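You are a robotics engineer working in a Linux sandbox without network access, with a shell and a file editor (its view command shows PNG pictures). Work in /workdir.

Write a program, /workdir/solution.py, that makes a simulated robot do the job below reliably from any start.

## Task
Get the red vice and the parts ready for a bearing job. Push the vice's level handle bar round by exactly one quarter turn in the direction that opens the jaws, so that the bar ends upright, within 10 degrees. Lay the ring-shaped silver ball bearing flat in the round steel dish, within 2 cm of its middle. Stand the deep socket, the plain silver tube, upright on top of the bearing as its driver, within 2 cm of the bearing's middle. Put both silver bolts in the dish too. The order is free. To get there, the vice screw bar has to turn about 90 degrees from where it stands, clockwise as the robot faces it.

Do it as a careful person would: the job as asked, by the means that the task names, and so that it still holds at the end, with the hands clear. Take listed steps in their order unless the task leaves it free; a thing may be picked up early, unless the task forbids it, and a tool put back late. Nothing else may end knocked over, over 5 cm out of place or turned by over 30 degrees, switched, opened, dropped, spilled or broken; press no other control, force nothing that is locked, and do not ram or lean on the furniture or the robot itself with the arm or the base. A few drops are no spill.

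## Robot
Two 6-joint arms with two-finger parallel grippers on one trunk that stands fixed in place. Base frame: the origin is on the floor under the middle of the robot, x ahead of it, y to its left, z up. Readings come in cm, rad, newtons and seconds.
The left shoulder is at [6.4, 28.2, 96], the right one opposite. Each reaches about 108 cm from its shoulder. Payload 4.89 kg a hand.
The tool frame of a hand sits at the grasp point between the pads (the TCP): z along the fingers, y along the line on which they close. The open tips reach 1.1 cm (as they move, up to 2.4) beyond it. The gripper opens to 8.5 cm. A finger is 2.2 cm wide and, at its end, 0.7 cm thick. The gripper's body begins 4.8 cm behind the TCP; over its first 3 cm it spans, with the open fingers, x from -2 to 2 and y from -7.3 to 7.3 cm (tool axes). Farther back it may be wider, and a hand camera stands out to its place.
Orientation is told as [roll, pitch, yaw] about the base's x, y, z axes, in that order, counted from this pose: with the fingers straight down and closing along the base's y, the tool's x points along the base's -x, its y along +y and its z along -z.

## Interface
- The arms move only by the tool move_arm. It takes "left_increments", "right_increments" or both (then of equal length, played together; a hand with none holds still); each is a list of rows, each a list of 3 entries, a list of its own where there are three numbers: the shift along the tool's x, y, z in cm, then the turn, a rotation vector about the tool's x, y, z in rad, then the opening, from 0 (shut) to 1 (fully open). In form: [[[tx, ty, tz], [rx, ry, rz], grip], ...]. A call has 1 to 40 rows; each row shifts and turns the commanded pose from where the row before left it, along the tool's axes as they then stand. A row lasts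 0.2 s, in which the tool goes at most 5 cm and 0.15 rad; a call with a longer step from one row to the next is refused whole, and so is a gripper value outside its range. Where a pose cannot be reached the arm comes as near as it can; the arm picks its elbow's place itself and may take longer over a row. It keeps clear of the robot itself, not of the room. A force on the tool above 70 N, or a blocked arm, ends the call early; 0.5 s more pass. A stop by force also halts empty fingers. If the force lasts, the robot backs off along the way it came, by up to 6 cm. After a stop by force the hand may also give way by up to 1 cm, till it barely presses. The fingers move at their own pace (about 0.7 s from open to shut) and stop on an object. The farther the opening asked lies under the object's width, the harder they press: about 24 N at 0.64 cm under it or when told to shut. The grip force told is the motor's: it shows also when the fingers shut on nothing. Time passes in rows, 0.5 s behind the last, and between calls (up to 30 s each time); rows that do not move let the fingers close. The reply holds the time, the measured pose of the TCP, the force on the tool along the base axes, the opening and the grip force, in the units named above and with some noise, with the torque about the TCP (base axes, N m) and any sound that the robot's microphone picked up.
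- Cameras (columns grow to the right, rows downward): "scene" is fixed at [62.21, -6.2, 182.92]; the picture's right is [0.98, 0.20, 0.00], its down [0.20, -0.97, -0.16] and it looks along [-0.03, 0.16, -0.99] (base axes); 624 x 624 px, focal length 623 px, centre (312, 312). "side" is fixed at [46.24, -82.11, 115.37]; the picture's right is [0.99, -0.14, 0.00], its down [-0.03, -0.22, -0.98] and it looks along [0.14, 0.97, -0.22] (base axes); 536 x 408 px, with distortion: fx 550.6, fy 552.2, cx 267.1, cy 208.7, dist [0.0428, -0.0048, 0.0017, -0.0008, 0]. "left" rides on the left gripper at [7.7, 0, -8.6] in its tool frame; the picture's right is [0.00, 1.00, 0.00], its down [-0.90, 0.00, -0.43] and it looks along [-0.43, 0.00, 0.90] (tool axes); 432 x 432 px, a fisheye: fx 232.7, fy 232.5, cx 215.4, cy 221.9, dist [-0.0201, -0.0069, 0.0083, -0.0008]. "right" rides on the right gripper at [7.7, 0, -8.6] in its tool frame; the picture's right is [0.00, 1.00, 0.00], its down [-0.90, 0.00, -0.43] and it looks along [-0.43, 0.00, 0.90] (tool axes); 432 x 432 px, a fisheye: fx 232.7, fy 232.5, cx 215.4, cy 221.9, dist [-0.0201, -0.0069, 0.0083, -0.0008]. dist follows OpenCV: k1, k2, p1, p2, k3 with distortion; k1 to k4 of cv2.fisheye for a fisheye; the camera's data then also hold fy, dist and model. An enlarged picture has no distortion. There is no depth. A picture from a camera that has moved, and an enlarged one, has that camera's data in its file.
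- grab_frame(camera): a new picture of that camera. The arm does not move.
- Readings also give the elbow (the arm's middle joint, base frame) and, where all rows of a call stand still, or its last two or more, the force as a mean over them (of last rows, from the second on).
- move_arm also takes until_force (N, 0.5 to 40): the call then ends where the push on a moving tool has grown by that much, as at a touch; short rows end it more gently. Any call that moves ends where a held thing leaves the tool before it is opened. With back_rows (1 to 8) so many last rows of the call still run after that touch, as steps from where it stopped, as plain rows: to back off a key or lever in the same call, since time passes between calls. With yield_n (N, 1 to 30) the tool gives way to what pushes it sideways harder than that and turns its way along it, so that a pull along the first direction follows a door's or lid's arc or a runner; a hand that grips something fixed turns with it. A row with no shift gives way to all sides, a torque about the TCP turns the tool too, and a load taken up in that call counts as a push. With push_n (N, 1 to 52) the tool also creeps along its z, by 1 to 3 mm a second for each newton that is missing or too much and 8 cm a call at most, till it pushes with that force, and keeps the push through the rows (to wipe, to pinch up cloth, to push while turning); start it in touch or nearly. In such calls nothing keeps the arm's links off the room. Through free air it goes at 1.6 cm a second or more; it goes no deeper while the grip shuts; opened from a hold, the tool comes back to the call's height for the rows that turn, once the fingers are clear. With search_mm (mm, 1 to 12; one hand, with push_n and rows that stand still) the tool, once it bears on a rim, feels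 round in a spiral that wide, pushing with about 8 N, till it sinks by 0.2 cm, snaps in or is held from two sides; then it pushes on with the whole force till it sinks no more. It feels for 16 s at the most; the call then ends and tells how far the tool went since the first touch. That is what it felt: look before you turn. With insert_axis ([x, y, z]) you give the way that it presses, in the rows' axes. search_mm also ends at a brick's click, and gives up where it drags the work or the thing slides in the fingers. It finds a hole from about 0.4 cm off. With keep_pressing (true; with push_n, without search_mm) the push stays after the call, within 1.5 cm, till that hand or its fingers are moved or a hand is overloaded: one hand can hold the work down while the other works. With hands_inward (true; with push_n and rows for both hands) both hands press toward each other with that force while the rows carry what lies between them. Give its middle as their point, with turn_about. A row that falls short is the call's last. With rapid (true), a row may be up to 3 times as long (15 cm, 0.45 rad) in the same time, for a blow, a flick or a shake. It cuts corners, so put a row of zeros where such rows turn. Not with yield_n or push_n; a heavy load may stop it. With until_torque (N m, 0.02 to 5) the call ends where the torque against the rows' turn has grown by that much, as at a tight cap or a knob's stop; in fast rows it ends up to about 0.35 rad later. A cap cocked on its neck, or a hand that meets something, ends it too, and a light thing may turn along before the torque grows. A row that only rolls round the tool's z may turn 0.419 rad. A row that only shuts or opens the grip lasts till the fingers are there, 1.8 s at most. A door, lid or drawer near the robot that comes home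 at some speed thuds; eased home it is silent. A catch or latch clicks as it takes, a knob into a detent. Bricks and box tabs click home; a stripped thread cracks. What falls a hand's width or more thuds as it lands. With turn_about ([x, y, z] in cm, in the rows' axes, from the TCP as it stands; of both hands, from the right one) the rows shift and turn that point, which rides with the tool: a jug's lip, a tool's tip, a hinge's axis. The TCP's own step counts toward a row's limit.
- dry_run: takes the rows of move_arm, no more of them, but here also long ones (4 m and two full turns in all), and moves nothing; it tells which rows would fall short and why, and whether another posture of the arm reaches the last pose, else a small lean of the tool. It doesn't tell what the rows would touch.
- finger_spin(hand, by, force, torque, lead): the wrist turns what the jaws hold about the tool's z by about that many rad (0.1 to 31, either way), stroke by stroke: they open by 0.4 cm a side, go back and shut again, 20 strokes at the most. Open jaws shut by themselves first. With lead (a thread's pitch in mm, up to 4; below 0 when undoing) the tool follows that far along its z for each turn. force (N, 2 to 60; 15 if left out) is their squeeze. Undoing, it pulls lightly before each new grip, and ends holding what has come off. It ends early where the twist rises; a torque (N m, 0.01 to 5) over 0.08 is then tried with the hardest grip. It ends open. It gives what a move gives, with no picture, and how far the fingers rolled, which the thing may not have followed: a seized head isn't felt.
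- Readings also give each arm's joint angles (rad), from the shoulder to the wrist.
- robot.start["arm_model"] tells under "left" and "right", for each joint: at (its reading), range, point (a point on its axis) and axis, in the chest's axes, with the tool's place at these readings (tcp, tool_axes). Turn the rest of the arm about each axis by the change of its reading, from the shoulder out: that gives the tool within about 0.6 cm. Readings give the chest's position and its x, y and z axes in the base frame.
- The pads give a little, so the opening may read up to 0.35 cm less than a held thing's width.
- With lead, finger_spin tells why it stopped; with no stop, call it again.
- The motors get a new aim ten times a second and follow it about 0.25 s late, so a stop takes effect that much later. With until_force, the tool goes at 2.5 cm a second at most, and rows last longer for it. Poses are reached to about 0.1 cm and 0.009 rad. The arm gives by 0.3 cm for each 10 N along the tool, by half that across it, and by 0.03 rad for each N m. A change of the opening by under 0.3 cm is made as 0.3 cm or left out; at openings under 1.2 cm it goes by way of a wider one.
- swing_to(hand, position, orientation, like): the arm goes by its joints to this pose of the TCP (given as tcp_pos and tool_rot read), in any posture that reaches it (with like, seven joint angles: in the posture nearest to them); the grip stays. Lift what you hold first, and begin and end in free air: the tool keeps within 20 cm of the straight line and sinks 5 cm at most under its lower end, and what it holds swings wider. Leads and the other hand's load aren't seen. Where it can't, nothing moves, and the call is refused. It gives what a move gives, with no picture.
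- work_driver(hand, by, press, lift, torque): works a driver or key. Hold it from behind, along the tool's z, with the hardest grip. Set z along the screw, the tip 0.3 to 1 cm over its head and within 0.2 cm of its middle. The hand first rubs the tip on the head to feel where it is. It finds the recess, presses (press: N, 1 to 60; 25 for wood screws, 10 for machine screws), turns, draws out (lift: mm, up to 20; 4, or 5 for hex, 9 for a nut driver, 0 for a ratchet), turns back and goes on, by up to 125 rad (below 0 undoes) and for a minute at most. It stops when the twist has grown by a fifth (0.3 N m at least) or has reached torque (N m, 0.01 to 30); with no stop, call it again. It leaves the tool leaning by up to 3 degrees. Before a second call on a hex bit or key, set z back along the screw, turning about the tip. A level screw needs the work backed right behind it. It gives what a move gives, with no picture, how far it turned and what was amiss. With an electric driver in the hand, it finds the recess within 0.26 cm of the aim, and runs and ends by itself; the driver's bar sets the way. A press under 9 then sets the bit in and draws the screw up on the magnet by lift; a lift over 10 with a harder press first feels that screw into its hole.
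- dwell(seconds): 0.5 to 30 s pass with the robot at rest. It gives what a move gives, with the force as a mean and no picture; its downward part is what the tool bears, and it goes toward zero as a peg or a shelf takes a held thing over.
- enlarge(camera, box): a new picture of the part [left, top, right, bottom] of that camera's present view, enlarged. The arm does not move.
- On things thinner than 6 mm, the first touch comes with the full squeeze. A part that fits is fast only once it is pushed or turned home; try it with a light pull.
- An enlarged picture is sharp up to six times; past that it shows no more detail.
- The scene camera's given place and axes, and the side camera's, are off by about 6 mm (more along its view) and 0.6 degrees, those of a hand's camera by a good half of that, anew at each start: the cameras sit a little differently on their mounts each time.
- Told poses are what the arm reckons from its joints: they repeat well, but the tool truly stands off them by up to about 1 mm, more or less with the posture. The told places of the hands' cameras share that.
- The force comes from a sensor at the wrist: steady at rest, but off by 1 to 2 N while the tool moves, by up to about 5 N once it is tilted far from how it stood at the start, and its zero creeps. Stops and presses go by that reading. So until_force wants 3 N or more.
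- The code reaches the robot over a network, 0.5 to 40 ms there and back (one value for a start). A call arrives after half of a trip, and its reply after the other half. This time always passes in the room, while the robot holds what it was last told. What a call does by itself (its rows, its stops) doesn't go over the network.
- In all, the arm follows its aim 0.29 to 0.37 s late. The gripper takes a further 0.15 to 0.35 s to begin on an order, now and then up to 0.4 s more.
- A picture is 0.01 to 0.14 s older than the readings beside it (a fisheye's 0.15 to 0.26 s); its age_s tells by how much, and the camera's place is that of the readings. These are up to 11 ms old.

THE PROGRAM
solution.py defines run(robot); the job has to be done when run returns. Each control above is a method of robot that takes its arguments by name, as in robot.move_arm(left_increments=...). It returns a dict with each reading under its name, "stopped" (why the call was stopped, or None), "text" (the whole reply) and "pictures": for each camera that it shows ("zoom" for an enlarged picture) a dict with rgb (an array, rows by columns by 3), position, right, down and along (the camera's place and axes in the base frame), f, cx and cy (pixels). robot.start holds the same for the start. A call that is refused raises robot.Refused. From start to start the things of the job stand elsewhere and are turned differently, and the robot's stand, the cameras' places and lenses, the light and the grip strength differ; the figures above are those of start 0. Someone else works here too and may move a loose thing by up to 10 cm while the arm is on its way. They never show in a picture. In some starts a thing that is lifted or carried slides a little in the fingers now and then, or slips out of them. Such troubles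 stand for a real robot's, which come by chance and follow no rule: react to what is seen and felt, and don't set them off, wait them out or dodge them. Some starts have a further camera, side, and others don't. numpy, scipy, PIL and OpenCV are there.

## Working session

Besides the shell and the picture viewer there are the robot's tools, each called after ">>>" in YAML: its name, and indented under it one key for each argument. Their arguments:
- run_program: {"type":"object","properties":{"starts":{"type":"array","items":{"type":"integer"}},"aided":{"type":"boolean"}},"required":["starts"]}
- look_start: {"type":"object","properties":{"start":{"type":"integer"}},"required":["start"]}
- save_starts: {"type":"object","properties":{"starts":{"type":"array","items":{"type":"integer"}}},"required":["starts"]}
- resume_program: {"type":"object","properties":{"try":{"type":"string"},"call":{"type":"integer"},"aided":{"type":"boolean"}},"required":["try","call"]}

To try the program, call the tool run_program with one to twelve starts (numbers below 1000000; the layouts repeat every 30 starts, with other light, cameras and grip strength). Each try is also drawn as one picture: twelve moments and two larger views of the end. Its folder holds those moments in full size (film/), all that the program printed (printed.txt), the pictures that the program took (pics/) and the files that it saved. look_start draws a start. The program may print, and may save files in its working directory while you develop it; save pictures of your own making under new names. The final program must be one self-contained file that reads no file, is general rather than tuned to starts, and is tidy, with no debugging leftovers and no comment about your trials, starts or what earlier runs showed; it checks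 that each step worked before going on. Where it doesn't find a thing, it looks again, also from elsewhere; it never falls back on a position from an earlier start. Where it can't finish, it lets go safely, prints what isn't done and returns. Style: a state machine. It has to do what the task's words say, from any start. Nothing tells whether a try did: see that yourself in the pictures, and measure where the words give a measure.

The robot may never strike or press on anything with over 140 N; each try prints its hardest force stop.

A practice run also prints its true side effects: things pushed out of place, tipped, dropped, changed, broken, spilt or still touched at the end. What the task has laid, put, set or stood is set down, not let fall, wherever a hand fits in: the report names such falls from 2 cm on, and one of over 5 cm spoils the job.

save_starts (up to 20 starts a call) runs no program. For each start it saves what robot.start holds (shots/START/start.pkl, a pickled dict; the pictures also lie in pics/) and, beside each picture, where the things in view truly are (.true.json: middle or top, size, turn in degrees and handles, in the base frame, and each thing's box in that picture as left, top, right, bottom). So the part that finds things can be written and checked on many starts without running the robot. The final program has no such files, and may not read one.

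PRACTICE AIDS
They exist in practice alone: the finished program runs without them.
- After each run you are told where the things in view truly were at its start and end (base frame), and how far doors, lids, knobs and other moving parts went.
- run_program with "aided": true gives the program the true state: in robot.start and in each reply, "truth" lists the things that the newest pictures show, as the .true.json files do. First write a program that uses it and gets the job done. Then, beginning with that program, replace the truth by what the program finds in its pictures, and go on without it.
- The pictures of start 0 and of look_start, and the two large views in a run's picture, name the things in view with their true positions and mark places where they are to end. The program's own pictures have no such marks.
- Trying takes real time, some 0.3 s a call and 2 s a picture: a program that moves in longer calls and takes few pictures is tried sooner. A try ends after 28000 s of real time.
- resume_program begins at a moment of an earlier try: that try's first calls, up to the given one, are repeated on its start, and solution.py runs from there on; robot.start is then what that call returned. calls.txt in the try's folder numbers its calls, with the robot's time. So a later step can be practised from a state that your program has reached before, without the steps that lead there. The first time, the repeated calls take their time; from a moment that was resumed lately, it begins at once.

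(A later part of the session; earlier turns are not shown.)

View /workdir/dev/a.png

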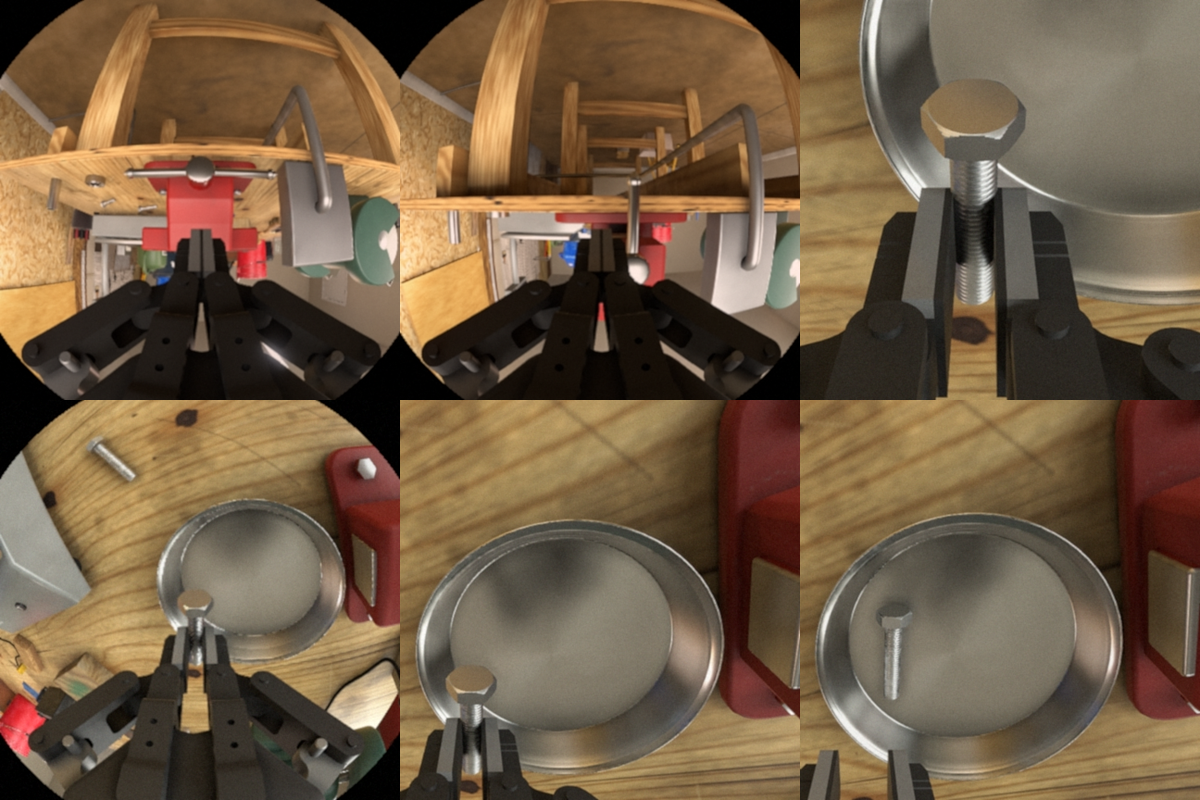

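```bash
cd /workdir && ls -la . src dev runs && cat src/00_head.py src/30_world.py
```

```text
.:
total 68
drwxr-xr-x  8 agent agent  4096 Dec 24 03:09 .
drwxr-xr-x 22 root  root   4096 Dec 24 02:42 ..
drwxr-xr-x  2 agent agent  4096 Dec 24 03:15 dev
drwxr-xr-x  2 agent agent  4096 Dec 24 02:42 pics
drwxr-xr-x 15 agent agent  4096 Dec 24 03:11 runs
drwxr-xr-x 22 agent agent  4096 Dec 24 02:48 shots
-rw-r--r--  1 agent agent 35667 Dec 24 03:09 solution.py
drwxr-xr-x  2 agent agent  4096 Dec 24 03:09 src
drwxr-xr-x  3 agent agent  4096 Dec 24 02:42 start0

dev:
total 17044
drwxr-xr-x 2 agent agent    4096 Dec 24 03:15 .
drwxr-xr-x 8 agent agent    4096 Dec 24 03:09 ..
-rw-r--r-- 1 agent agent 1297285 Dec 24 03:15 a.png
-rw-r--r-- 1 agent agent    7372 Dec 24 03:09 aided_job.py
-rw-r--r-- 1 agent agent 1925448 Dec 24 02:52 b.png
-rw-r--r-- 1 agent agent    2330 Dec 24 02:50 base.py
-rw-r--r-- 1 agent agent 2154900 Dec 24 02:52 c.png
-rw-r--r-- 1 agent agent    2911 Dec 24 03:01 cal.py
-rw-r--r-- 1 agent agent    3546 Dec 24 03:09 core.py
-rw-r--r-- 1 agent agent 2380144 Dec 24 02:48 m0.png
-rw-r--r-- 1 agent agent 2463936 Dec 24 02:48 m12.png
-rw-r--r-- 1 agent agent 2378624 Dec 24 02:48 m16.png
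-rw-r--r-- 1 agent agent 2380617 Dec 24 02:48 m4.png
-rw-r--r-- 1 agent agent 2381589 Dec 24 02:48 m8.png
-rw-r--r-- 1 agent agent    1590 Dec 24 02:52 meas.py
-rw-r--r-- 1 agent agent     559 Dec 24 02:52 mont.py
-rw-r--r-- 1 agent agent    1666 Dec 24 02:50 p1.py
-rw-r--r-- 1 agent agent    1761 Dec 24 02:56 p2.py
-rw-r--r-- 1 agent agent     471 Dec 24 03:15 show.py
-rw-r--r-- 1 agent agent     711 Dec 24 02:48 summ.py
-rw-r--r-- 1 agent agent    1190 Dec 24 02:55 t1.py
-rw-r--r-- 1 agent agent     935 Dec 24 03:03 t2.py
-rw-r--r-- 1 agent agent    1094 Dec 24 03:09 t3.py
-rw-r--r-- 1 agent agent     909 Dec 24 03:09 view_tmp.py

runs:
total 60
drwxr-xr-x 15 agent agent 4096 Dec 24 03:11 .
drwxr-xr-x  8 agent agent 4096 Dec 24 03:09 ..
drwxr-xr-x  4 agent agent 4096 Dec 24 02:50 002_start0
drwxr-xr-x  4 agent agent 4096 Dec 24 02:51 003_start0
drwxr-xr-x  4 agent agent 4096 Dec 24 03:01 004_start2
drwxr-xr-x  4 agent agent 4096 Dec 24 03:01 004_start5
drwxr-xr-x  4 agent agent 4096 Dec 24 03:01 005_start10
drwxr-xr-x  4 agent agent 4096 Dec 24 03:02 005_start11
drwxr-xr-x  4 agent agent 4096 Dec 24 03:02 005_start15
drwxr-xr-x  4 agent agent 4096 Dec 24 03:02 005_start18
drwxr-xr-x  4 agent agent 4096 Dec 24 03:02 005_start19
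drwxr-xr-x  4 agent agent 4096 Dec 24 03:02 005_start44
drwxr-xr-x  4 agent agent 4096 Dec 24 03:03 005_start6
drwxr-xr-x  4 agent agent 4096 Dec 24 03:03 005_start7
drwxr-xr-x  4 agent agent 4096 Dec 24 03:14 006_start0

src:
total 40
drwxr-xr-x 2 agent agent  4096 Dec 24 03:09 .
drwxr-xr-x 8 agent agent  4096 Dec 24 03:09 ..
-rw-r--r-- 1 agent agent  2313 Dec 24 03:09 00_head.py
-rw-r--r-- 1 agent agent 13259 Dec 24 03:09 30_world.py
-rw-r--r-- 1 agent agent 11814 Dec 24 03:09 40_plan.py
"""Get the vice and the parts ready for a bearing job.

A state machine (class Job) calibrates the cameras on the bench's grain, pushes the vice's bar
round and then moves one part at a time, looking at the whole bench again after each, until the
pictures show the job done.

Units are cm, rad and N. A pose is [x, y, z, roll, pitch, yaw] of a TCP in the base frame.
"""
from dataclasses import dataclass, replace
from itertools import product

import cv2
import numpy as np
from scipy import ndimage
from scipy.optimize import least_squares
from scipy.spatial.transform import Rotation

# Sizes of the things of the job.
BEARING_RADIUS, BEARING_HEIGHT = 2.0, 1.2
SOCKET_RADIUS, SOCKET_LENGTH = 1.25, 6.0
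BOLT_LENGTH, SHANK_RADIUS, HEAD_RADIUS, HEAD_LENGTH, BOLT_AXIS_HEIGHT = 5.8, 0.5, 0.98, 0.7, 0.85
DISH_RADIUS, DISH_HEIGHT, DISH_FLOOR_RADIUS, DISH_FLOOR_HEIGHT = 7.5, 4.2, 5.9, 0.5
BAR_HALF_LENGTH, BAR_RADIUS, BAR_HEIGHT = 8.0, 0.45, 4.6
# The vice as blocks from the middle of its bar: (from, to) along the screw, half width, top above the bench.
VICE_BLOCKS = [(6.5, 19.3, 7.6, 1.6), (15.0, 17.6, 7.3, 2.4), (10.0, 19.8, 4.1, 7.4), (4.4, 10.0, 7.4, 11.7),
               (1.7, 12.5, 4.1, 11.7), (-1.4, 1.7, 1.4, 13.0)]

FULL_OPENING = 8.5
UP = np.array([0.0, 0.0, 1.0])


# ---------------------------------------------------------------------------------------------
# Geometry

def axes_of(poses):
    """The tool's x, y and z axes (columns) at one pose or many."""
    angles = np.asarray(poses, float)[..., 3:]
    return Rotation.from_euler("xyz", angles).as_matrix() @ np.diag([-1.0, 1.0, -1.0])


def level(heading):
    """The level unit vector(s) with this heading."""
    return np.stack([np.cos(heading), np.sin(heading), np.zeros_like(heading, float)], -1)


def heading_of(vector):
    return np.arctan2(vector[..., 1], vector[..., 0])


def wrapped(angle):
    return (angle + np.pi) % (2 * np.pi) - np.pi


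def apart(a, b):
    """Distance in the plane of the bench."""
    return np.linalg.norm(np.asarray(a)[..., :2] - np.asarray(b)[..., :2], axis=-1)


def moved(pose, shift):
    return np.asarray(pose, float) + np.r_[shift, 0, 0, 0]


def combinations(*choices):
    """Every combination of the choices, as one array for each."""
    return np.array(list(product(*choices)), float).T


# ---------------------------------------------------------------------------------------------
# What stands on the bench

def corner_distance(*excess):
    """Signed distance to a solid, from how far a point is outside it along each of its axes."""
    outside = np.sqrt(sum(np.maximum(e, 0) ** 2 for e in excess))
    return outside + np.minimum(np.maximum.reduce(excess), 0)


@dataclass(eq=False)
class Part:
    """A loose part. Its axis points up if it stands, and to the head if it is a bolt."""
    kind: str
    centre: np.ndarray
    axis: np.ndarray
    score: float = 1.0

    @property
    def lying(self):
        return abs(self.axis[2]) < 0.5

    @property
    def width(self):
        return 2 * {"bearing": BEARING_RADIUS, "socket": SOCKET_RADIUS, "bolt": SHANK_RADIUS}[self.kind]

    @property
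    def rest_height(self):
        """Height of its middle above what it rests on."""
        if self.kind == "socket":
            return SOCKET_RADIUS if self.lying else SOCKET_LENGTH / 2
        return BEARING_HEIGHT / 2 if self.kind == "bearing" else BOLT_AXIS_HEIGHT

    def cylinders(self):
        """Its shape: (middle along the axis, half length, radius) of each cylinder."""
        if self.kind == "bolt":
            return [(0, BOLT_LENGTH / 2, SHANK_RADIUS), ((BOLT_LENGTH - HEAD_LENGTH) / 2, HEAD_LENGTH / 2, HEAD_RADIUS)]
        return [(0, (BEARING_HEIGHT if self.kind == "bearing" else SOCKET_LENGTH) / 2, self.width / 2)]

    def distance(self, points):
        offset = points - self.centre
        along = offset @ self.axis
        across = np.sqrt(np.maximum((offset ** 2).sum(-1) - along ** 2, 0))
        return np.minimum.reduce([corner_distance(abs(along - middle) - half, across - radius)
                                  for middle, half, radius in self.cylinders()])

    def surface(self):
        """Points spread over its surface."""
        first, second = np.linalg.svd(self.axis[None])[2][1:]
        points = []
        for middle, half, radius in self.cylinders():
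            along, turn = combinations(np.linspace(middle - half, middle + half, 2 + int(half)),
                                       np.linspace(0, 2 * np.pi, 4 + int(6 * radius), endpoint=False))
            points.append(np.outer(along, self.axis)
                          + radius * (np.outer(np.cos(turn), first) + np.outer(np.sin(turn), second)))
        return self.centre + np.concatenate(points)


@dataclass(eq=False)
class Vice:
    hub: np.ndarray  # the middle of the bar
    heading: float  # of the screw, away from the robot

    def local(self, points):
        """Coordinates along the screw and to the left of it, and the height above the bench."""
        offset = points - self.hub
        return offset @ level(self.heading), offset @ level(self.heading + np.pi / 2), offset[..., 2] + BAR_HEIGHT

    def distance(self, points):
        along, left, height = self.local(points)
        return np.minimum.reduce([
            corner_distance(abs(along - (near + far) / 2) - (far - near) / 2, abs(left) - half, height - top)
            for near, far, half, top in VICE_BLOCKS])

    def bar_point(self, angle, left, up=0.0):
        """A point that turns with the bar: left and up from the hub while the bar is level."""
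        across = left * np.cos(angle) - up * np.sin(angle)
        height = left * np.sin(angle) + up * np.cos(angle)
        return self.hub + np.multiply.outer(across, level(self.heading + np.pi / 2)) + np.multiply.outer(height, UP)


@dataclass(eq=False)
class Clutter:
    """Distances to everything else that stands tall on the bench, on a 1 cm grid."""
    corner: np.ndarray
    distances: np.ndarray

    def distance(self, points):
        cells = np.moveaxis(points - self.corner, -1, 0)
        return ndimage.map_coordinates(self.distances, cells, order=1, mode="nearest")


class World:
    """What is known of the bench and the things on it."""

    def __init__(self, bench, outline):
        self.bench = bench  # height of its top
        self.outline = outline  # polygon within which it is known to be
        self.vice = self.clutter = None
        self.dish = None  # the middle of its foot
        self.parts = []

    def of_kind(self, kind):
        return [part for part in self.parts if part.kind == kind]

    def in_dish(self, point):
        return self.dish is not None and apart(point, self.dish) < DISH_FLOOR_RADIUS

    def ground(self, point):
        """Height of the surface that a part at this point rests on."""
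        return self.bench + DISH_FLOOR_HEIGHT * self.in_dish(point)

    def inside_edge(self, point):
        return cv2.pointPolygonTest(self.outline, (float(point[0]), float(point[1])), True)

    def dish_distance(self, points):
        radius, height = apart(points, self.dish), points[..., 2] - self.bench
        slope = np.arctan2(DISH_RADIUS - 0.2 - DISH_FLOOR_RADIUS, DISH_HEIGHT - DISH_FLOOR_HEIGHT)
        inner = (DISH_FLOOR_RADIUS - radius) * np.cos(slope) + (height - DISH_FLOOR_HEIGHT) * np.sin(slope)
        return np.maximum(inner, corner_distance(radius - DISH_RADIUS, height - DISH_HEIGHT))

    def distance(self, points, ignore=()):
        """Distance to the nearest thing on the bench. Each counts as solid down to the bench."""
        gaps = np.full(points.shape[:-1], 50.0)
        for thing in [self.vice, self.clutter] + self.parts:
            if thing is not None and thing not in ignore:
                gaps = np.minimum(gaps, thing.distance(points))
        return gaps if self.dish is None else np.minimum(gaps, self.dish_distance(points))


# ---------------------------------------------------------------------------------------------
# The gripper and the arms

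def tip_reach(opening):
    """How far the fingertips stand beyond the TCP."""
    return np.sqrt(5.75 ** 2 - (opening / 2 - 0.55) ** 2) - 3.3


def tip_drop(axes, opening):
    """How far the lowest corner of the fingertips hangs under the point midway between them."""
    return 1.1 * abs(axes[..., 2, 0]) + (opening / 2 + 0.7) * abs(axes[..., 2, 1])


def gripper_shape(opening):
    """Balls [x, y, z, radius] in the tool frame that cover the gripper; on the fingers they are points."""
    half, tip = opening / 2, tip_reach(opening)
    knuckle, elbow = (half + 3.2, tip - 4.1, 1.4), (6.7, -6.0 - 0.3 * opening, 1.4)
    outlines = [  # corners (y, z, half width in x), spacing, points across, radius
        ([(half, tip, 1.1), (half + 0.7, tip, 1.1), (half + 1.25, tip - 0.75, 1.1), knuckle], 0.5, 5, 0.0),
        ([(half, tip - 0.9, 1.1), (half, tip - 3.5, 1.1)], 1.0, 2, 0.0),
        ([(half + 0.6, tip - 4.0, 1.5), (1.3, -7.4, 1.5)], 1.2, 2, 0.6),
        ([knuckle, elbow], 1.0, 3, 0.2)]
    balls = []
    for corners, spacing, across, radius in outlines:
        for a, b in zip(corners, corners[1:]):
            for y, z, x in np.linspace(a, b, 2 + int(np.linalg.norm(np.subtract(a, b)) / spacing)):
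                balls += [(share * x, side * y, z, radius) for share in np.linspace(-1, 1, across) for side in (-1, 1)]
    balls += [(x, y, -5.4, 0.8) for x in (-1.2, 1.2) for y in (-1.5, 0, 1.5)]  # palm
    balls += [(3.2 * np.cos(a), 3.2 * np.sin(a), -9.9, 1.0) for a in np.arange(12) * np.pi / 6]  # body
    balls += [(0, 0, z, 4.5) for z in (-13, -16, -19)]
    balls += [(-4.5, y, z, 1.2) for y in (-1.7, 0, 1.7) for z in (-8.3, -10.5)]  # connector box
    balls += [(8.2, 0, -9.6, 2.4), (5.3, 0, -11.4, 1.3)]  # camera
    return np.unique(np.round(balls, 3), axis=0)


class Link:
    """The robot and its latest readings."""

    def __init__(self, robot):
        self.robot, self.reading = robot, robot.start

    def move(self, **arguments):
        self.reading = self.robot.move_arm(**arguments)
        return self.reading["stopped"]


class Arm:
    UPPER, FORE, OFFSET, WRIST, HAND = 42.5, 39.2, 13.3, 10.0, 24.2  # link lengths
    STRETCH = 81.0  # farthest from shoulder to wrist with the elbow still a little bent

    def __init__(self, link, name):
        self.link, self.name, self.side = link, name, 1 if name == "left" else -1
        start = link.robot.start
        self.base = np.add(start["chest position"], start["arm_model"][name]["point"][0])
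        self.park = np.r_[self.base + [44, 0, 18], 0, 0, 0]
        self.grip = 1.0

    @property
    def width(self):
        return self.link.reading[self.name + "_width"]

    @property
    def force(self):
        return np.array(self.link.reading[self.name + "_force"])

    @property
    def pose(self):
        """The measured pose, its yaw counted through the turn of the last joint."""
        reading = self.link.reading
        pose = np.r_[reading[self.name + "_tcp_pos"], reading[self.name + "_tool_rot"]]
        joints = reading[self.name + "_joint angles"]
        yaw = self.side * (joints[6] - joints[0])
        pose[5] = yaw + wrapped(pose[5] - yaw)
        return pose

    def unwound(self, poses):
        """The poses with each yaw counted within half a turn of the arm's own heading."""
        poses = np.array(poses, float)
        ahead = heading_of(poses[..., :3] - self.base) + 0.15 * self.side
        poses[..., 5] = ahead + wrapped(poses[..., 5] - ahead)
        return poses

    def posture(self, poses):
        """For each pose: whether the arm reaches it, and balls that cover its links there."""
        axes = axes_of(poses)
        tool = axes[:, :, 2]
        outer = poses[:, :3] - self.HAND * tool
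        heading = heading_of(outer - self.base) + self.side * np.arcsin(
            np.minimum(self.OFFSET / apart(outer, self.base), 1))
        ahead, normal = level(heading), level(heading + np.pi / 2)
        link = np.cross(tool, normal)
        link /= np.linalg.norm(link, axis=1, keepdims=True)
        inner = outer - self.WRIST * link
        end = inner + self.side * self.OFFSET * normal
        out, up = ((end - self.base) * ahead).sum(1), end[:, 2] - self.base[2]
        stretch = np.hypot(out, up)
        rise = np.arctan2(up, out) + np.arccos(np.clip(
            (stretch ** 2 + self.UPPER ** 2 - self.FORE ** 2) / (2 * stretch * self.UPPER), -1, 1))
        elbow = self.base + self.UPPER * (np.cos(rise)[:, None] * ahead + np.sin(rise)[:, None] * UP)
        twist = np.arctan2((link * axes[:, :, 1]).sum(1), -(link * axes[:, :, 0]).sum(1))
        reached = ((stretch < self.STRETCH) & (stretch > 25) & (abs(twist) < 2.8) & (abs(poses[:, 5] - heading) < 2.9)
                   & (self.side * outer[:, 1] > -24))
        balls = [outer, outer + 4 * tool, (outer + inner) / 2, inner, inner - 2.5 * link, (inner + end) / 2,
                 end + 2.5 * self.side * normal] + [end + share * (elbow - end) for share in np.arange(0, 0.7, 0.1)]
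        return reached, np.stack(balls, 1)

    def clearance(self, world, poses, opening, load=None, ignore=()):
        """Least gap between the things on the bench and the arm, its gripper and the load (points in
        the tool frame) at each pose; minus infinity where the arm doesn't reach."""
        reached, links = self.posture(poses)
        result = np.full(len(poses), -np.inf)
        shape = gripper_shape(opening)
        if load is not None:
            shape = np.r_[shape, np.c_[load, np.zeros(len(load))]]
        radii = np.r_[shape[:, 3], np.full(links.shape[1], 5.0)]
        for batch in np.array_split(np.flatnonzero(reached), 1 + reached.sum() // 200):
            if len(batch):
                hand = poses[batch, None, :3] + shape[:, :3] @ axes_of(poses[batch]).transpose(0, 2, 1)
                points = np.concatenate([hand, links[batch]], 1)
                gaps = world.distance(points, ignore)
                gaps = np.where(radii > 0, np.minimum(gaps, points[..., 2] - world.bench), gaps)
                result[batch] = (gaps - radii).min(1)
        return result

    def path(self, goals, step):
        """Poses from the present one through the goals, a row apart."""
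        poses = [self.pose]
        for goal in goals:
            change = goal - poses[-1]
            count = max(1.0, np.linalg.norm(change[:3]) / step, abs(change[3:]).sum() / 0.13)
            poses += list(np.linspace(poses[-1], goal, int(np.ceil(count)) + 1)[1:])
        return np.array(poses)

    def move(self, *goals, step=4.0, touch=None):
        """Go through the goals and come to rest. With touch (N), stop where the tool meets that force.
        Returns why the move stopped early, or None."""
        poses = self.path(goals, step)
        axes = axes_of(poses)
        rows = [[(axes[i].T @ (poses[i + 1, :3] - poses[i, :3])).tolist(),
                 Rotation.from_matrix(axes[i].T @ axes[i + 1]).as_rotvec().tolist(), self.grip]
                for i in range(len(poses) - 1)]
        rows += [[[0, 0, 0], [0, 0, 0], self.grip]] * 2
        options = {"until_force": touch} if touch else {}
        for first in range(0, len(rows), 40):
            stopped = self.link.move(**{self.name + "_increments": rows[first:first + 40]}, **options)
            if stopped:
                return stopped
        return None

    def open_to(self, opening):
        self.grip = min(1.0, opening / FULL_OPENING)
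        self.link.move(**{self.name + "_increments": [[[0, 0, 0], [0, 0, 0], self.grip]] * 4})
```

```bash
cd /workdir && cat src/40_plan.py dev/aided_job.py
```

```text
# ---------------------------------------------------------------------------------------------
# Planning grasps, set-downs and the ways between them

TIP_GAP = 0.2  # left under the fingertips where they take a low part
SOCKET_GRIP_HEIGHT = 3.2  # of the fingertips above the foot of a standing socket
RELEASE_PLAY = 0.8  # by how much the fingers open to let go
HOVER = 7.0  # the hand looks from this far above a grasp or a set-down


def crowding(clearance):
    """The cost of a small clearance."""
    return np.where(clearance > 0.05, 1 / np.clip(clearance, 0.05, 2.0) - 0.5, np.inf)


@dataclass(eq=False)
class Hold:
    """A part in the fingers."""
    part: Part  # in the tool frame
    roll: float  # of the tool when the part is to be set down
    pitch: float

    @classmethod
    def taken(cls, part, pose, stand_up=False):
        axes = axes_of(pose)
        held = replace(part, centre=(part.centre - pose[:3]) @ axes, axis=part.axis @ axes)
        return cls(held, pose[3], pose[4] - stand_up * np.sign(pose[4]) * np.pi / 2)

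    def part_at(self, pose):
        axes = axes_of(pose)
        return replace(self.part, centre=pose[:3] + axes @ self.part.centre, axis=axes @ self.part.axis)

    def poses(self, places, yaws, rolls=None):
        """The poses that rest the part on these places, or the fingertips if they would get there first."""
        poses = np.zeros((len(yaws), 6))
        poses[:, 3], poses[:, 4], poses[:, 5] = self.roll if rolls is None else rolls, self.pitch, yaws
        axes = axes_of(poses)
        poses[:, :3] = places + self.part_at(poses[0]).rest_height * UP - axes @ self.part.centre
        width = self.part.width
        tips = poses[:, 2] + axes[:, 2, 2] * tip_reach(width) - tip_drop(axes, width + RELEASE_PLAY)
        poses[:, 2] += np.maximum(places[:, 2] - tips, 0)
        return poses

    def yaw_for(self, heading):
        """The yaw of the tool at which a lying part has this heading."""
        return heading - heading_of(self.part_at(np.array([0, 0, 0, self.roll, self.pitch, 0])).axis)


@dataclass(eq=False)
class Move:
    """One part taken by one arm to the dish, or to a free place on the bench."""
    arm: Arm
    part: Part
    grasp: np.ndarray
    opening: float
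    hold: Hold
    to_dish: bool
    place: np.ndarray
    cost: float


class Planner:
    def __init__(self, world, arms):
        self.world, self.arms = world, arms

    def dish_arm(self):
        return min(self.arms, key=lambda arm: apart(arm.base, self.world.dish))

    def costs(self, arm, poses, opening, load=None, ignore=()):
        """The cost of working at each pose, coming straight down from above it."""
        cost = np.full(len(poses), np.inf)
        above = arm.posture(poses + [0, 0, HOVER, 0, 0, 0])[0]
        if above.any():
            cost[above] = crowding(arm.clearance(self.world, poses[above], opening, load, ignore))
        return cost + 0.05 * wrapped(poses[:, 5] - heading_of(poses[:, :3] - arm.base)) ** 2

    def grasps(self, arm, part, stand_up):
        """Ways to take a part, as (cost, pose, opening), the cheapest for each lean of the tool."""
        pitches = np.radians([-45, -40, -35, 45, 50, 55] if stand_up else np.arange(-35, 31, 5))
        if part.lying:
            roll, pitch, yaw, along = combinations(np.radians([0] if stand_up else [-12, -8, -4, 0, 4, 8, 12]), pitches,
                                                   heading_of(part.axis) + np.array([0, np.pi]), [0, -0.7, -1.4])
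        else:
            roll, pitch, yaw, along = combinations([0], pitches, np.arange(24) * np.pi / 12, [0])
        effort = 8 * pitch ** 2 * (not stand_up) + 60 * roll ** 2 + abs(along)
        poses = np.c_[np.zeros((len(yaw), 3)), roll, pitch, yaw]
        axes = axes_of(poses)
        tool = axes[:, :, 2]
        if stand_up:
            points = part.centre - 0.9 * level(heading_of(tool))
        else:
            points = part.centre + np.outer(along + 0.4 * (part.kind == "bolt"), part.axis)
        foot = part.centre[2] - part.rest_height
        best = {}
        for play, risk in ((1.7, 0), (0.9, 1.5)):
            opening = part.width + play
            if part.kind == "socket" and not part.lying:
                points[:, 2] = foot + SOCKET_GRIP_HEIGHT + 1.3
                tips = foot + SOCKET_GRIP_HEIGHT
            else:
                tips = foot + TIP_GAP + tip_drop(axes, opening)
            poses[:, :3] = points + tool * ((tips - points[:, 2]) / tool[:, 2] - tip_reach(part.width))[:, None]
            poses = arm.unwound(poses)
            costs = self.costs(arm, poses, opening, ignore=[part]) + effort + risk
            for cost, pose in zip(costs, poses.copy()):
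                lean = (pose[3], pose[4], part.lying and level(pose[5]) @ part.axis > 0)
                if cost < best.get(lean, [np.inf])[0]:
                    best[lean] = (cost, pose, opening)
        return sorted(best.values(), key=lambda grasp: grasp[0])

    def bolt_places(self, hold):
        """Beside the middle of the dish and across the arm, which leaves the bearing and its fingers room."""
        dish = self.world.dish + DISH_FLOOR_HEIGHT * UP
        lane = heading_of(dish - self.dish_arm().base) + np.pi / 2
        skew, flip, out, along, roll, lift = combinations(
            [-0.25, 0, 0.25], [0, np.pi], [-4.0, -3.6, -3.3, -3.0, -2.8, 2.8, 3.0, 3.3, 3.6, 4.0], [-0.8, 0, 0.8],
            np.radians([-24, -18, -12, -6, 0, 6, 12, 18, 24]), [0, 0.6])
        places = dish + level(lane + skew + np.pi / 2) * out[:, None] + level(lane + skew) * along[:, None]
        poses = hold.poses(places, hold.yaw_for(lane + skew + flip), roll)
        poses[:, 2] += lift
        room = abs(out) - SHANK_RADIUS - BEARING_RADIUS
        return poses, 0.6 * crowding(room) + 4 * abs(skew) + 6 * (roll - hold.roll) ** 2 + 8 * lift

    def bearing_places(self, hold):
        """In the middle of the dish, or a little off it if that gives the fingers room."""
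        yaw, off, towards = combinations(np.arange(24) * np.pi / 12, [0, 0.4, 0.8], np.arange(8) * np.pi / 4)
        keep = (off > 0) | (towards == 0)
        places = self.world.dish + DISH_FLOOR_HEIGHT * UP + level(towards[keep]) * off[keep, None]
        return hold.poses(places, yaw[keep]), 3 * off[keep]

    def socket_places(self, hold):
        yaws = np.arange(24) * np.pi / 12
        top = self.world.of_kind("bearing")[0].centre + BEARING_HEIGHT / 2 * UP
        return hold.poses(np.tile(top, (len(yaws), 1)), yaws), 0

    def free_places(self, arms, count, near, ignore=()):
        """Open places on the bench that these arms reach with ease, and their costs, the cheapest first."""
        world = self.world
        low, high = world.outline.min(0), world.outline.max(0)
        places = combinations(np.arange(low[0], high[0], 2), np.arange(low[1], high[1], 2), [world.bench]).T
        inside = np.array([world.inside_edge(place) for place in places])
        room = np.minimum(world.distance(places + UP, ignore), inside)
        if world.dish is not None:
            room = np.minimum(room, apart(places, world.dish) - DISH_RADIUS)
        costs = 0.8 * np.maximum(9 - room, 0) + 0.03 * apart(places, near)
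        for arm in arms:
            costs += 0.4 * np.maximum(apart(places, arm.base) - 86, 0) + np.maximum(-18 - arm.side * places[:, 1], 0)
        order = [i for i in np.argsort(costs) if room[i] > 4][:count]
        return places[order], costs[order]

    def bench_places(self, arm, hold, near, ignore):
        """Where the arm nearest to the dish can take the part on, a lying one pointing along that arm."""
        places, costs = self.free_places({arm, self.dish_arm()}, 25, near, ignore)
        if not len(places):
            return np.zeros((0, 6)), 0
        index, turn = combinations(range(len(places)), np.arange(12) * np.pi / 6)
        places, costs = places[index.astype(int)], costs[index.astype(int)]
        yaws = turn
        if hold.part_at(np.array([0, 0, 0, hold.roll, hold.pitch, 0])).lying:
            yaws = hold.yaw_for(heading_of(places - self.dish_arm().base) + turn)
            costs = costs + 2 * np.sin(turn) ** 2
        return hold.poses(places, yaws), costs

    def set_down(self, arm, hold, to_dish, near, ignore=()):
        """The cheapest pose in which to set the held part down, and its cost."""
        ignore = list(ignore)
        if not to_dish:
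            poses, effort = self.bench_places(arm, hold, near, ignore)
        elif hold.part.kind == "socket":
            poses, effort = self.socket_places(hold)
            ignore += self.world.of_kind("bearing")
        else:
            poses, effort = self.bolt_places(hold) if hold.part.kind == "bolt" else self.bearing_places(hold)
        if not len(poses):
            return None, np.inf
        poses = arm.unwound(poses)
        costs = self.costs(arm, poses, hold.part.width + RELEASE_PLAY, hold.part.surface(), ignore) + effort
        costs += 0.1 * abs(poses[:, 5] - near[5])
        return poses[np.argmin(costs)], costs.min()

    def best_move(self, arm, part, to_dish, stand_up=False, limit=np.inf):
        """The cheapest move of this kind, if it costs less than the limit."""
        best = None
        for cost, grasp, opening in self.grasps(arm, part, stand_up)[:30]:
            if cost + 0.5 >= limit:
                break
            hold = Hold.taken(part, grasp, stand_up)
            place, more = self.set_down(arm, hold, to_dish, grasp, [part])
            if cost + more < limit:
                limit = cost + more
                best = Move(arm, part, grasp, opening, hold, to_dish, place, limit)
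        return best

    def plan(self, part, to_dish):
        """The best next move for a part: to the dish if it may and can go there, else onto the bench."""
        options = [(arm, False, False, 30) for arm in self.arms if not to_dish or arm is not self.dish_arm()]
        if part.kind == "socket" and part.lying:
            options = [(arm, False, stand_up, 0 if stand_up else 30) for stand_up in (True, False) for arm in self.arms]
        elif to_dish:
            options = ([(arm, True, False, 0) for arm in sorted(self.arms, key=lambda a: a is not self.dish_arm())]
                       + [(arm, False, False, 25 if arm is self.dish_arm() else 4) for arm in self.arms])
        best, limit = None, np.inf
        for arm, direct, stand_up, extra in options:
            move = self.best_move(arm, part, direct, stand_up, limit - extra)
            if move:
                best, limit = move, move.cost + extra
        return best

    def route(self, arm, goal, opening, load=None, margin=2.5):
        """Poses that lead up from where the arm is, over everything on the way, and down to the goal."""
        start = arm.pose
        middle = (start + goal) / 2
        inward = level(heading_of(arm.base - middle[:3]))
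        detours = [0 * inward] + [12 * level(heading_of(inward) + turn) for turn in np.arange(4) * np.pi / 2]
        best, least = None, np.inf
        for height in np.arange(min(start[2], goal[2]), self.world.bench + 40, 1.5):
            ends = np.array([start, goal])
            ends[:, 2] = np.maximum(ends[:, 2], height)
            for detour in detours:
                via = moved(ends.mean(0), detour)
                cost = height + 0.3 * np.linalg.norm(detour)
                if cost >= least:
                    continue
                way = np.r_[np.linspace(ends[0], via, 16), np.linspace(via, ends[1], 16)]
                gaps = arm.clearance(self.world, way, opening, load)
                cost += 30 * max(margin - gaps.min(), 0)
                if cost < least:
                    best, least = [ends[0], via, ends[1], goal], cost
            if height > least:
                break
        return best


import pickle, time
def T(x): return np.round(x,2).tolist()
class AJob:
    def __init__(s,robot):
        s.robot=robot; s.link=Link(robot); s.arms=[Arm(s.link,'left'),Arm(s.link,'right')]; s.log=[]
        tr=robot.start['truth']; vy=[t for t in tr if t['name']=='vice screw bar'][0]['centre'][1]
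        s.w=World(80.0,np.float32([[61,vy-39],[110,vy-39],[110,50],[61,50]])); s.w.vice=Vice(np.array([54.8,vy,84.6]),0.0)
        g=np.stack(np.meshgrid(np.arange(50,126.),np.arange(-45,71.),np.arange(80,125.),indexing='ij'),-1); x,y,z=g[...,0],g[...,1]-vy,g[...,2]
        occ=((x>=99)&(y<=-3.5)&(y>=-39.5)&(z<=89))|((x>=59)&(x<=67)&(y>=10)&(y<=25)&(z<=93))|((x>=67)&(x<=99)&((np.hypot(y-38,np.maximum(z-92.5,0))<=np.where(abs(x-83)>10,10.5,6.5))))|((abs(x-83)<8)&(abs(y-38)<11)&(z<86))
        s.w.clutter=Clutter(g[0,0,0],ndimage.distance_transform_edt(~occ))
        s.pl=Planner(s.w,s.arms)
    def keep(s,name,r):
        s.log.append(dict(name=name,pic=list(r['pictures'].values())[0],truth=r.get('truth'),read={k:v for k,v in s.link.reading.items() if k not in('pictures','truth','text','arm_model')}))
        return r.get('truth')
    def zoom(s,cam,P,rad,name):
        pic=dict(s.robot.start['pictures'][cam])
        if cam in('left','right'):
            p0=np.array(s.robot.start[cam+'_tcp_pos']+s.robot.start[cam+'_tool_rot']); p1=s.arms[cam=='right'].pose; M=axes_of(p1)@axes_of(p0).T
            pic['position']=p1[:3]+M@(pic['position']-p0[:3])
            for k in('right','down','along'): pic[k]=M@pic[k]
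        v=View(pic); a=np.linspace(0,2*np.pi,16); uv=v.pixels(np.array(P)+rad*np.c_[np.cos(a),np.sin(a),0*a])
        H,W=v.rgb.shape[:2]; lo=np.clip(uv.min(0),0,[W,H]); hi=np.clip(uv.max(0),0,[W,H])
        if min(hi-lo)<8: return []
        return s.keep(name,s.robot.enlarge(camera=cam,box=[int(lo[0]),int(lo[1]),int(hi[0]),int(hi[1])]))
    def parts(s,tr):
        out=[]
        for t in tr:
            k={'bolt':'bolt','deep socket':'socket','ball bearing race':'bearing'}.get(t['name'])
            if t['name']=='steel parts dish': s.w.dish=np.r_[t['centre'][:2],80.]
            if k:
                ax=level(np.radians(t['yaw'])) if k=='bolt' or (k=='socket' and 45<t['tilt']<135) else UP
                out.append(Part(k,np.array(t['centre']),ax))
        return out
    def show(s,tag,tr): print('  ',tag,[(t['name'][-7:],t['centre'],t['yaw'],t['tilt'],t['foot_top_z']) for t in tr if t['name'] in('bolt','deep socket','ball bearing race','steel parts dish')])
    def go(s,arm,goal,opening,load=None,margin=2.5,step=4.):
        r=s.pl.route(arm,goal,opening,load,margin)
        st=arm.move(*r,step=step); s.say(arm,'go via z %.1f'%r[1][2],goal,st); return st
    def say(s,arm,tag,goal,st): print('  ',arm.name,tag,T(goal),'err',T(arm.pose-goal),'w',arm.width,'F',T(arm.force),st or '')
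    def run(s):
        L,R=s.arms; w=s.w
        for a in s.arms:
            p=a.pose; p[2]=114; a.move(p,a.park)
        for a in s.arms:
            for k,p in enumerate([[68,a.side*14,112,0,0,0],[74,a.side*10,110,0,-0.3,-a.side*1.3],[70,a.side*12,110,0,0,a.side*1.5]]):
                a.move(np.array(p,float)); s.keep(f'cal_{a.name}{k}',s.robot.grab_frame(camera=a.name))
            a.move(a.park)
        for k,(x,y) in enumerate([(70,-20),(70,4),(70,28),(94,-20),(94,4),(94,28)]): s.zoom('scene',[x,y,81],15,f'tile{k}')
        # bar
        a=L; a.open_to(0); v=w.vice; pitch=-np.radians(65)
        def pp(angle,back=0,off=0):
            pose=np.r_[0,0,0,0,pitch,v.heading]; z=axes_of(pose)[:,2]
            pose[:3]=v.bar_point(angle,-6.0,1.65+off)+z*(1.4-2.4-back); return pose
        hi=pp(0,8,2); look=np.r_[v.hub+[-10,0,9],0,-0.9,0]
        a.move(moved(look,[0,0,10]),look); s.keep('bar0',s.robot.grab_frame(camera=a.name))
        st=a.move(hi,pp(0,0,1.5)); s.say(a,'bar',pp(0,0,1.5),st)
        for k in range(6):
            ang=np.radians(np.linspace(15*k,15*k+15,3)[1:]); st=a.move(*[pp(x) for x in ang],step=0.5,touch=35); s.say(a,'push',pp(ang[-1]),st)
            print([ (t['name'],t['now'],t['centre']) for t in s.keep('push',s.robot.grab_frame(camera='scene')) if 'vice' in t['name']]) if k in(0,2,5) else 0
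        a.move(pp(np.pi/2,0,1),pp(np.pi/2,8,1),look); s.keep('bar1',s.robot.grab_frame(camera=a.name))
        a.move(moved(look,[0,0,10]),a.park)
        for n in range(12):
            tr=s.keep('scene',s.robot.grab_frame(camera='scene')); w.parts=s.parts(tr); s.show('survey',tr)
            s.zoom('scene',w.dish+[0,0,2],10,'scene_dish')
            for p in w.parts:
                if p.kind=='socket' and p.lying: s.zoom('scene',p.centre,15,'scene_lying')
            b=w.of_kind('bearing')[0]; so=w.of_kind('socket')[0]
            todo=[p for p in w.of_kind('bolt') if not w.in_dish(p.centre)]+([b] if apart(b.centre,w.dish)>1.5 else [])
            if not todo and (so.lying or apart(so.centre,b.centre)>1): todo=[so]
            if not todo: print('DONE'); break
            t0=time.process_time(); m=s.pl.plan(todo[0],True); a=m.arm
            print('move',m.part.kind,a.name,'dish' if m.to_dish else 'bench',T(m.grasp),m.opening,T(m.place),'cost %.1f'%m.cost,'t %.1f'%(time.process_time()-t0))
            a.open_to(m.opening); s.go(a,moved(m.grasp,[0,0,HOVER]),m.opening)
            tr=s.zoom(a.name,m.part.centre,6,'hover_'+m.part.kind)
            if not any(p.kind==m.part.kind and apart(p.centre,m.part.centre)<0.3 for p in s.parts(tr)):
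                s.show('MOVED',tr); s.go(a,a.park,m.opening); continue
            st=a.move(m.grasp,step=0.5,touch=6); s.say(a,'down',m.grasp,st)
            a.open_to(0); s.say(a,'shut',m.grasp,None); print('   finger force',s.link.reading[a.name+'_finger_force'])
            w.parts.remove(m.part); load=m.hold.part.surface()
            st=a.move(moved(m.grasp,[0,0,3]),step=1); s.say(a,'lift',moved(m.grasp,[0,0,3]),st)
            if not st and a.width>0.4: st=s.go(a,moved(m.place,[0,0,HOVER if m.to_dish else 3]),m.part.width,load,1.5,3.)
            if st or a.width<0.4:
                s.show('LOST',s.keep('lost',s.robot.grab_frame(camera=a.name))); a.open_to(4); s.go(a,a.park,4); continue
            held=m.hold.part_at(a.pose); print('   expect',T(held.centre))
            s.show('inhand',s.zoom(a.name,held.centre,4,'held_'+m.part.kind))
            if m.to_dish:
                d0=w.dish; tr=s.keep('over_dish',s.robot.grab_frame(camera=a.name)); s.parts(tr); s.zoom(a.name,w.dish+[0,0,2],9,'over_dishz')
                if apart(d0,w.dish)>0.3:
                    print('DISH MOVED'); w.parts=[p for p in s.parts(tr) if apart(p.centre,held.centre)>1.5 or abs(p.centre[2]-held.centre[2])>2]
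                    m.place,c=s.pl.set_down(a,m.hold,True,a.pose); s.go(a,moved(m.place,[0,0,HOVER]),m.part.width,load,1.5,3.)
            st=a.move(moved(m.place,[0,0,1.0]),step=0.5,touch=5)
            if not st: st=a.move(moved(m.place,[0,0,-0.8]),step=0.1,touch=4)
            s.say(a,'set',m.place,st)
            a.open_to(m.part.width+RELEASE_PLAY); s.say(a,'open',m.place,None)
            st=a.move(moved(m.place,[0,0,HOVER+3]),step=1.5)
            w.parts.append(m.hold.part_at(m.place))
            if m.to_dish: s.zoom(a.name,w.dish+[0,0,2],9,'after_dishz')
            s.go(a,a.park,m.part.width+RELEASE_PLAY)
def run(robot):
    j=AJob(robot)
    try: j.run()
    finally: pickle.dump(j.log,open('log.pkl','wb'))
```

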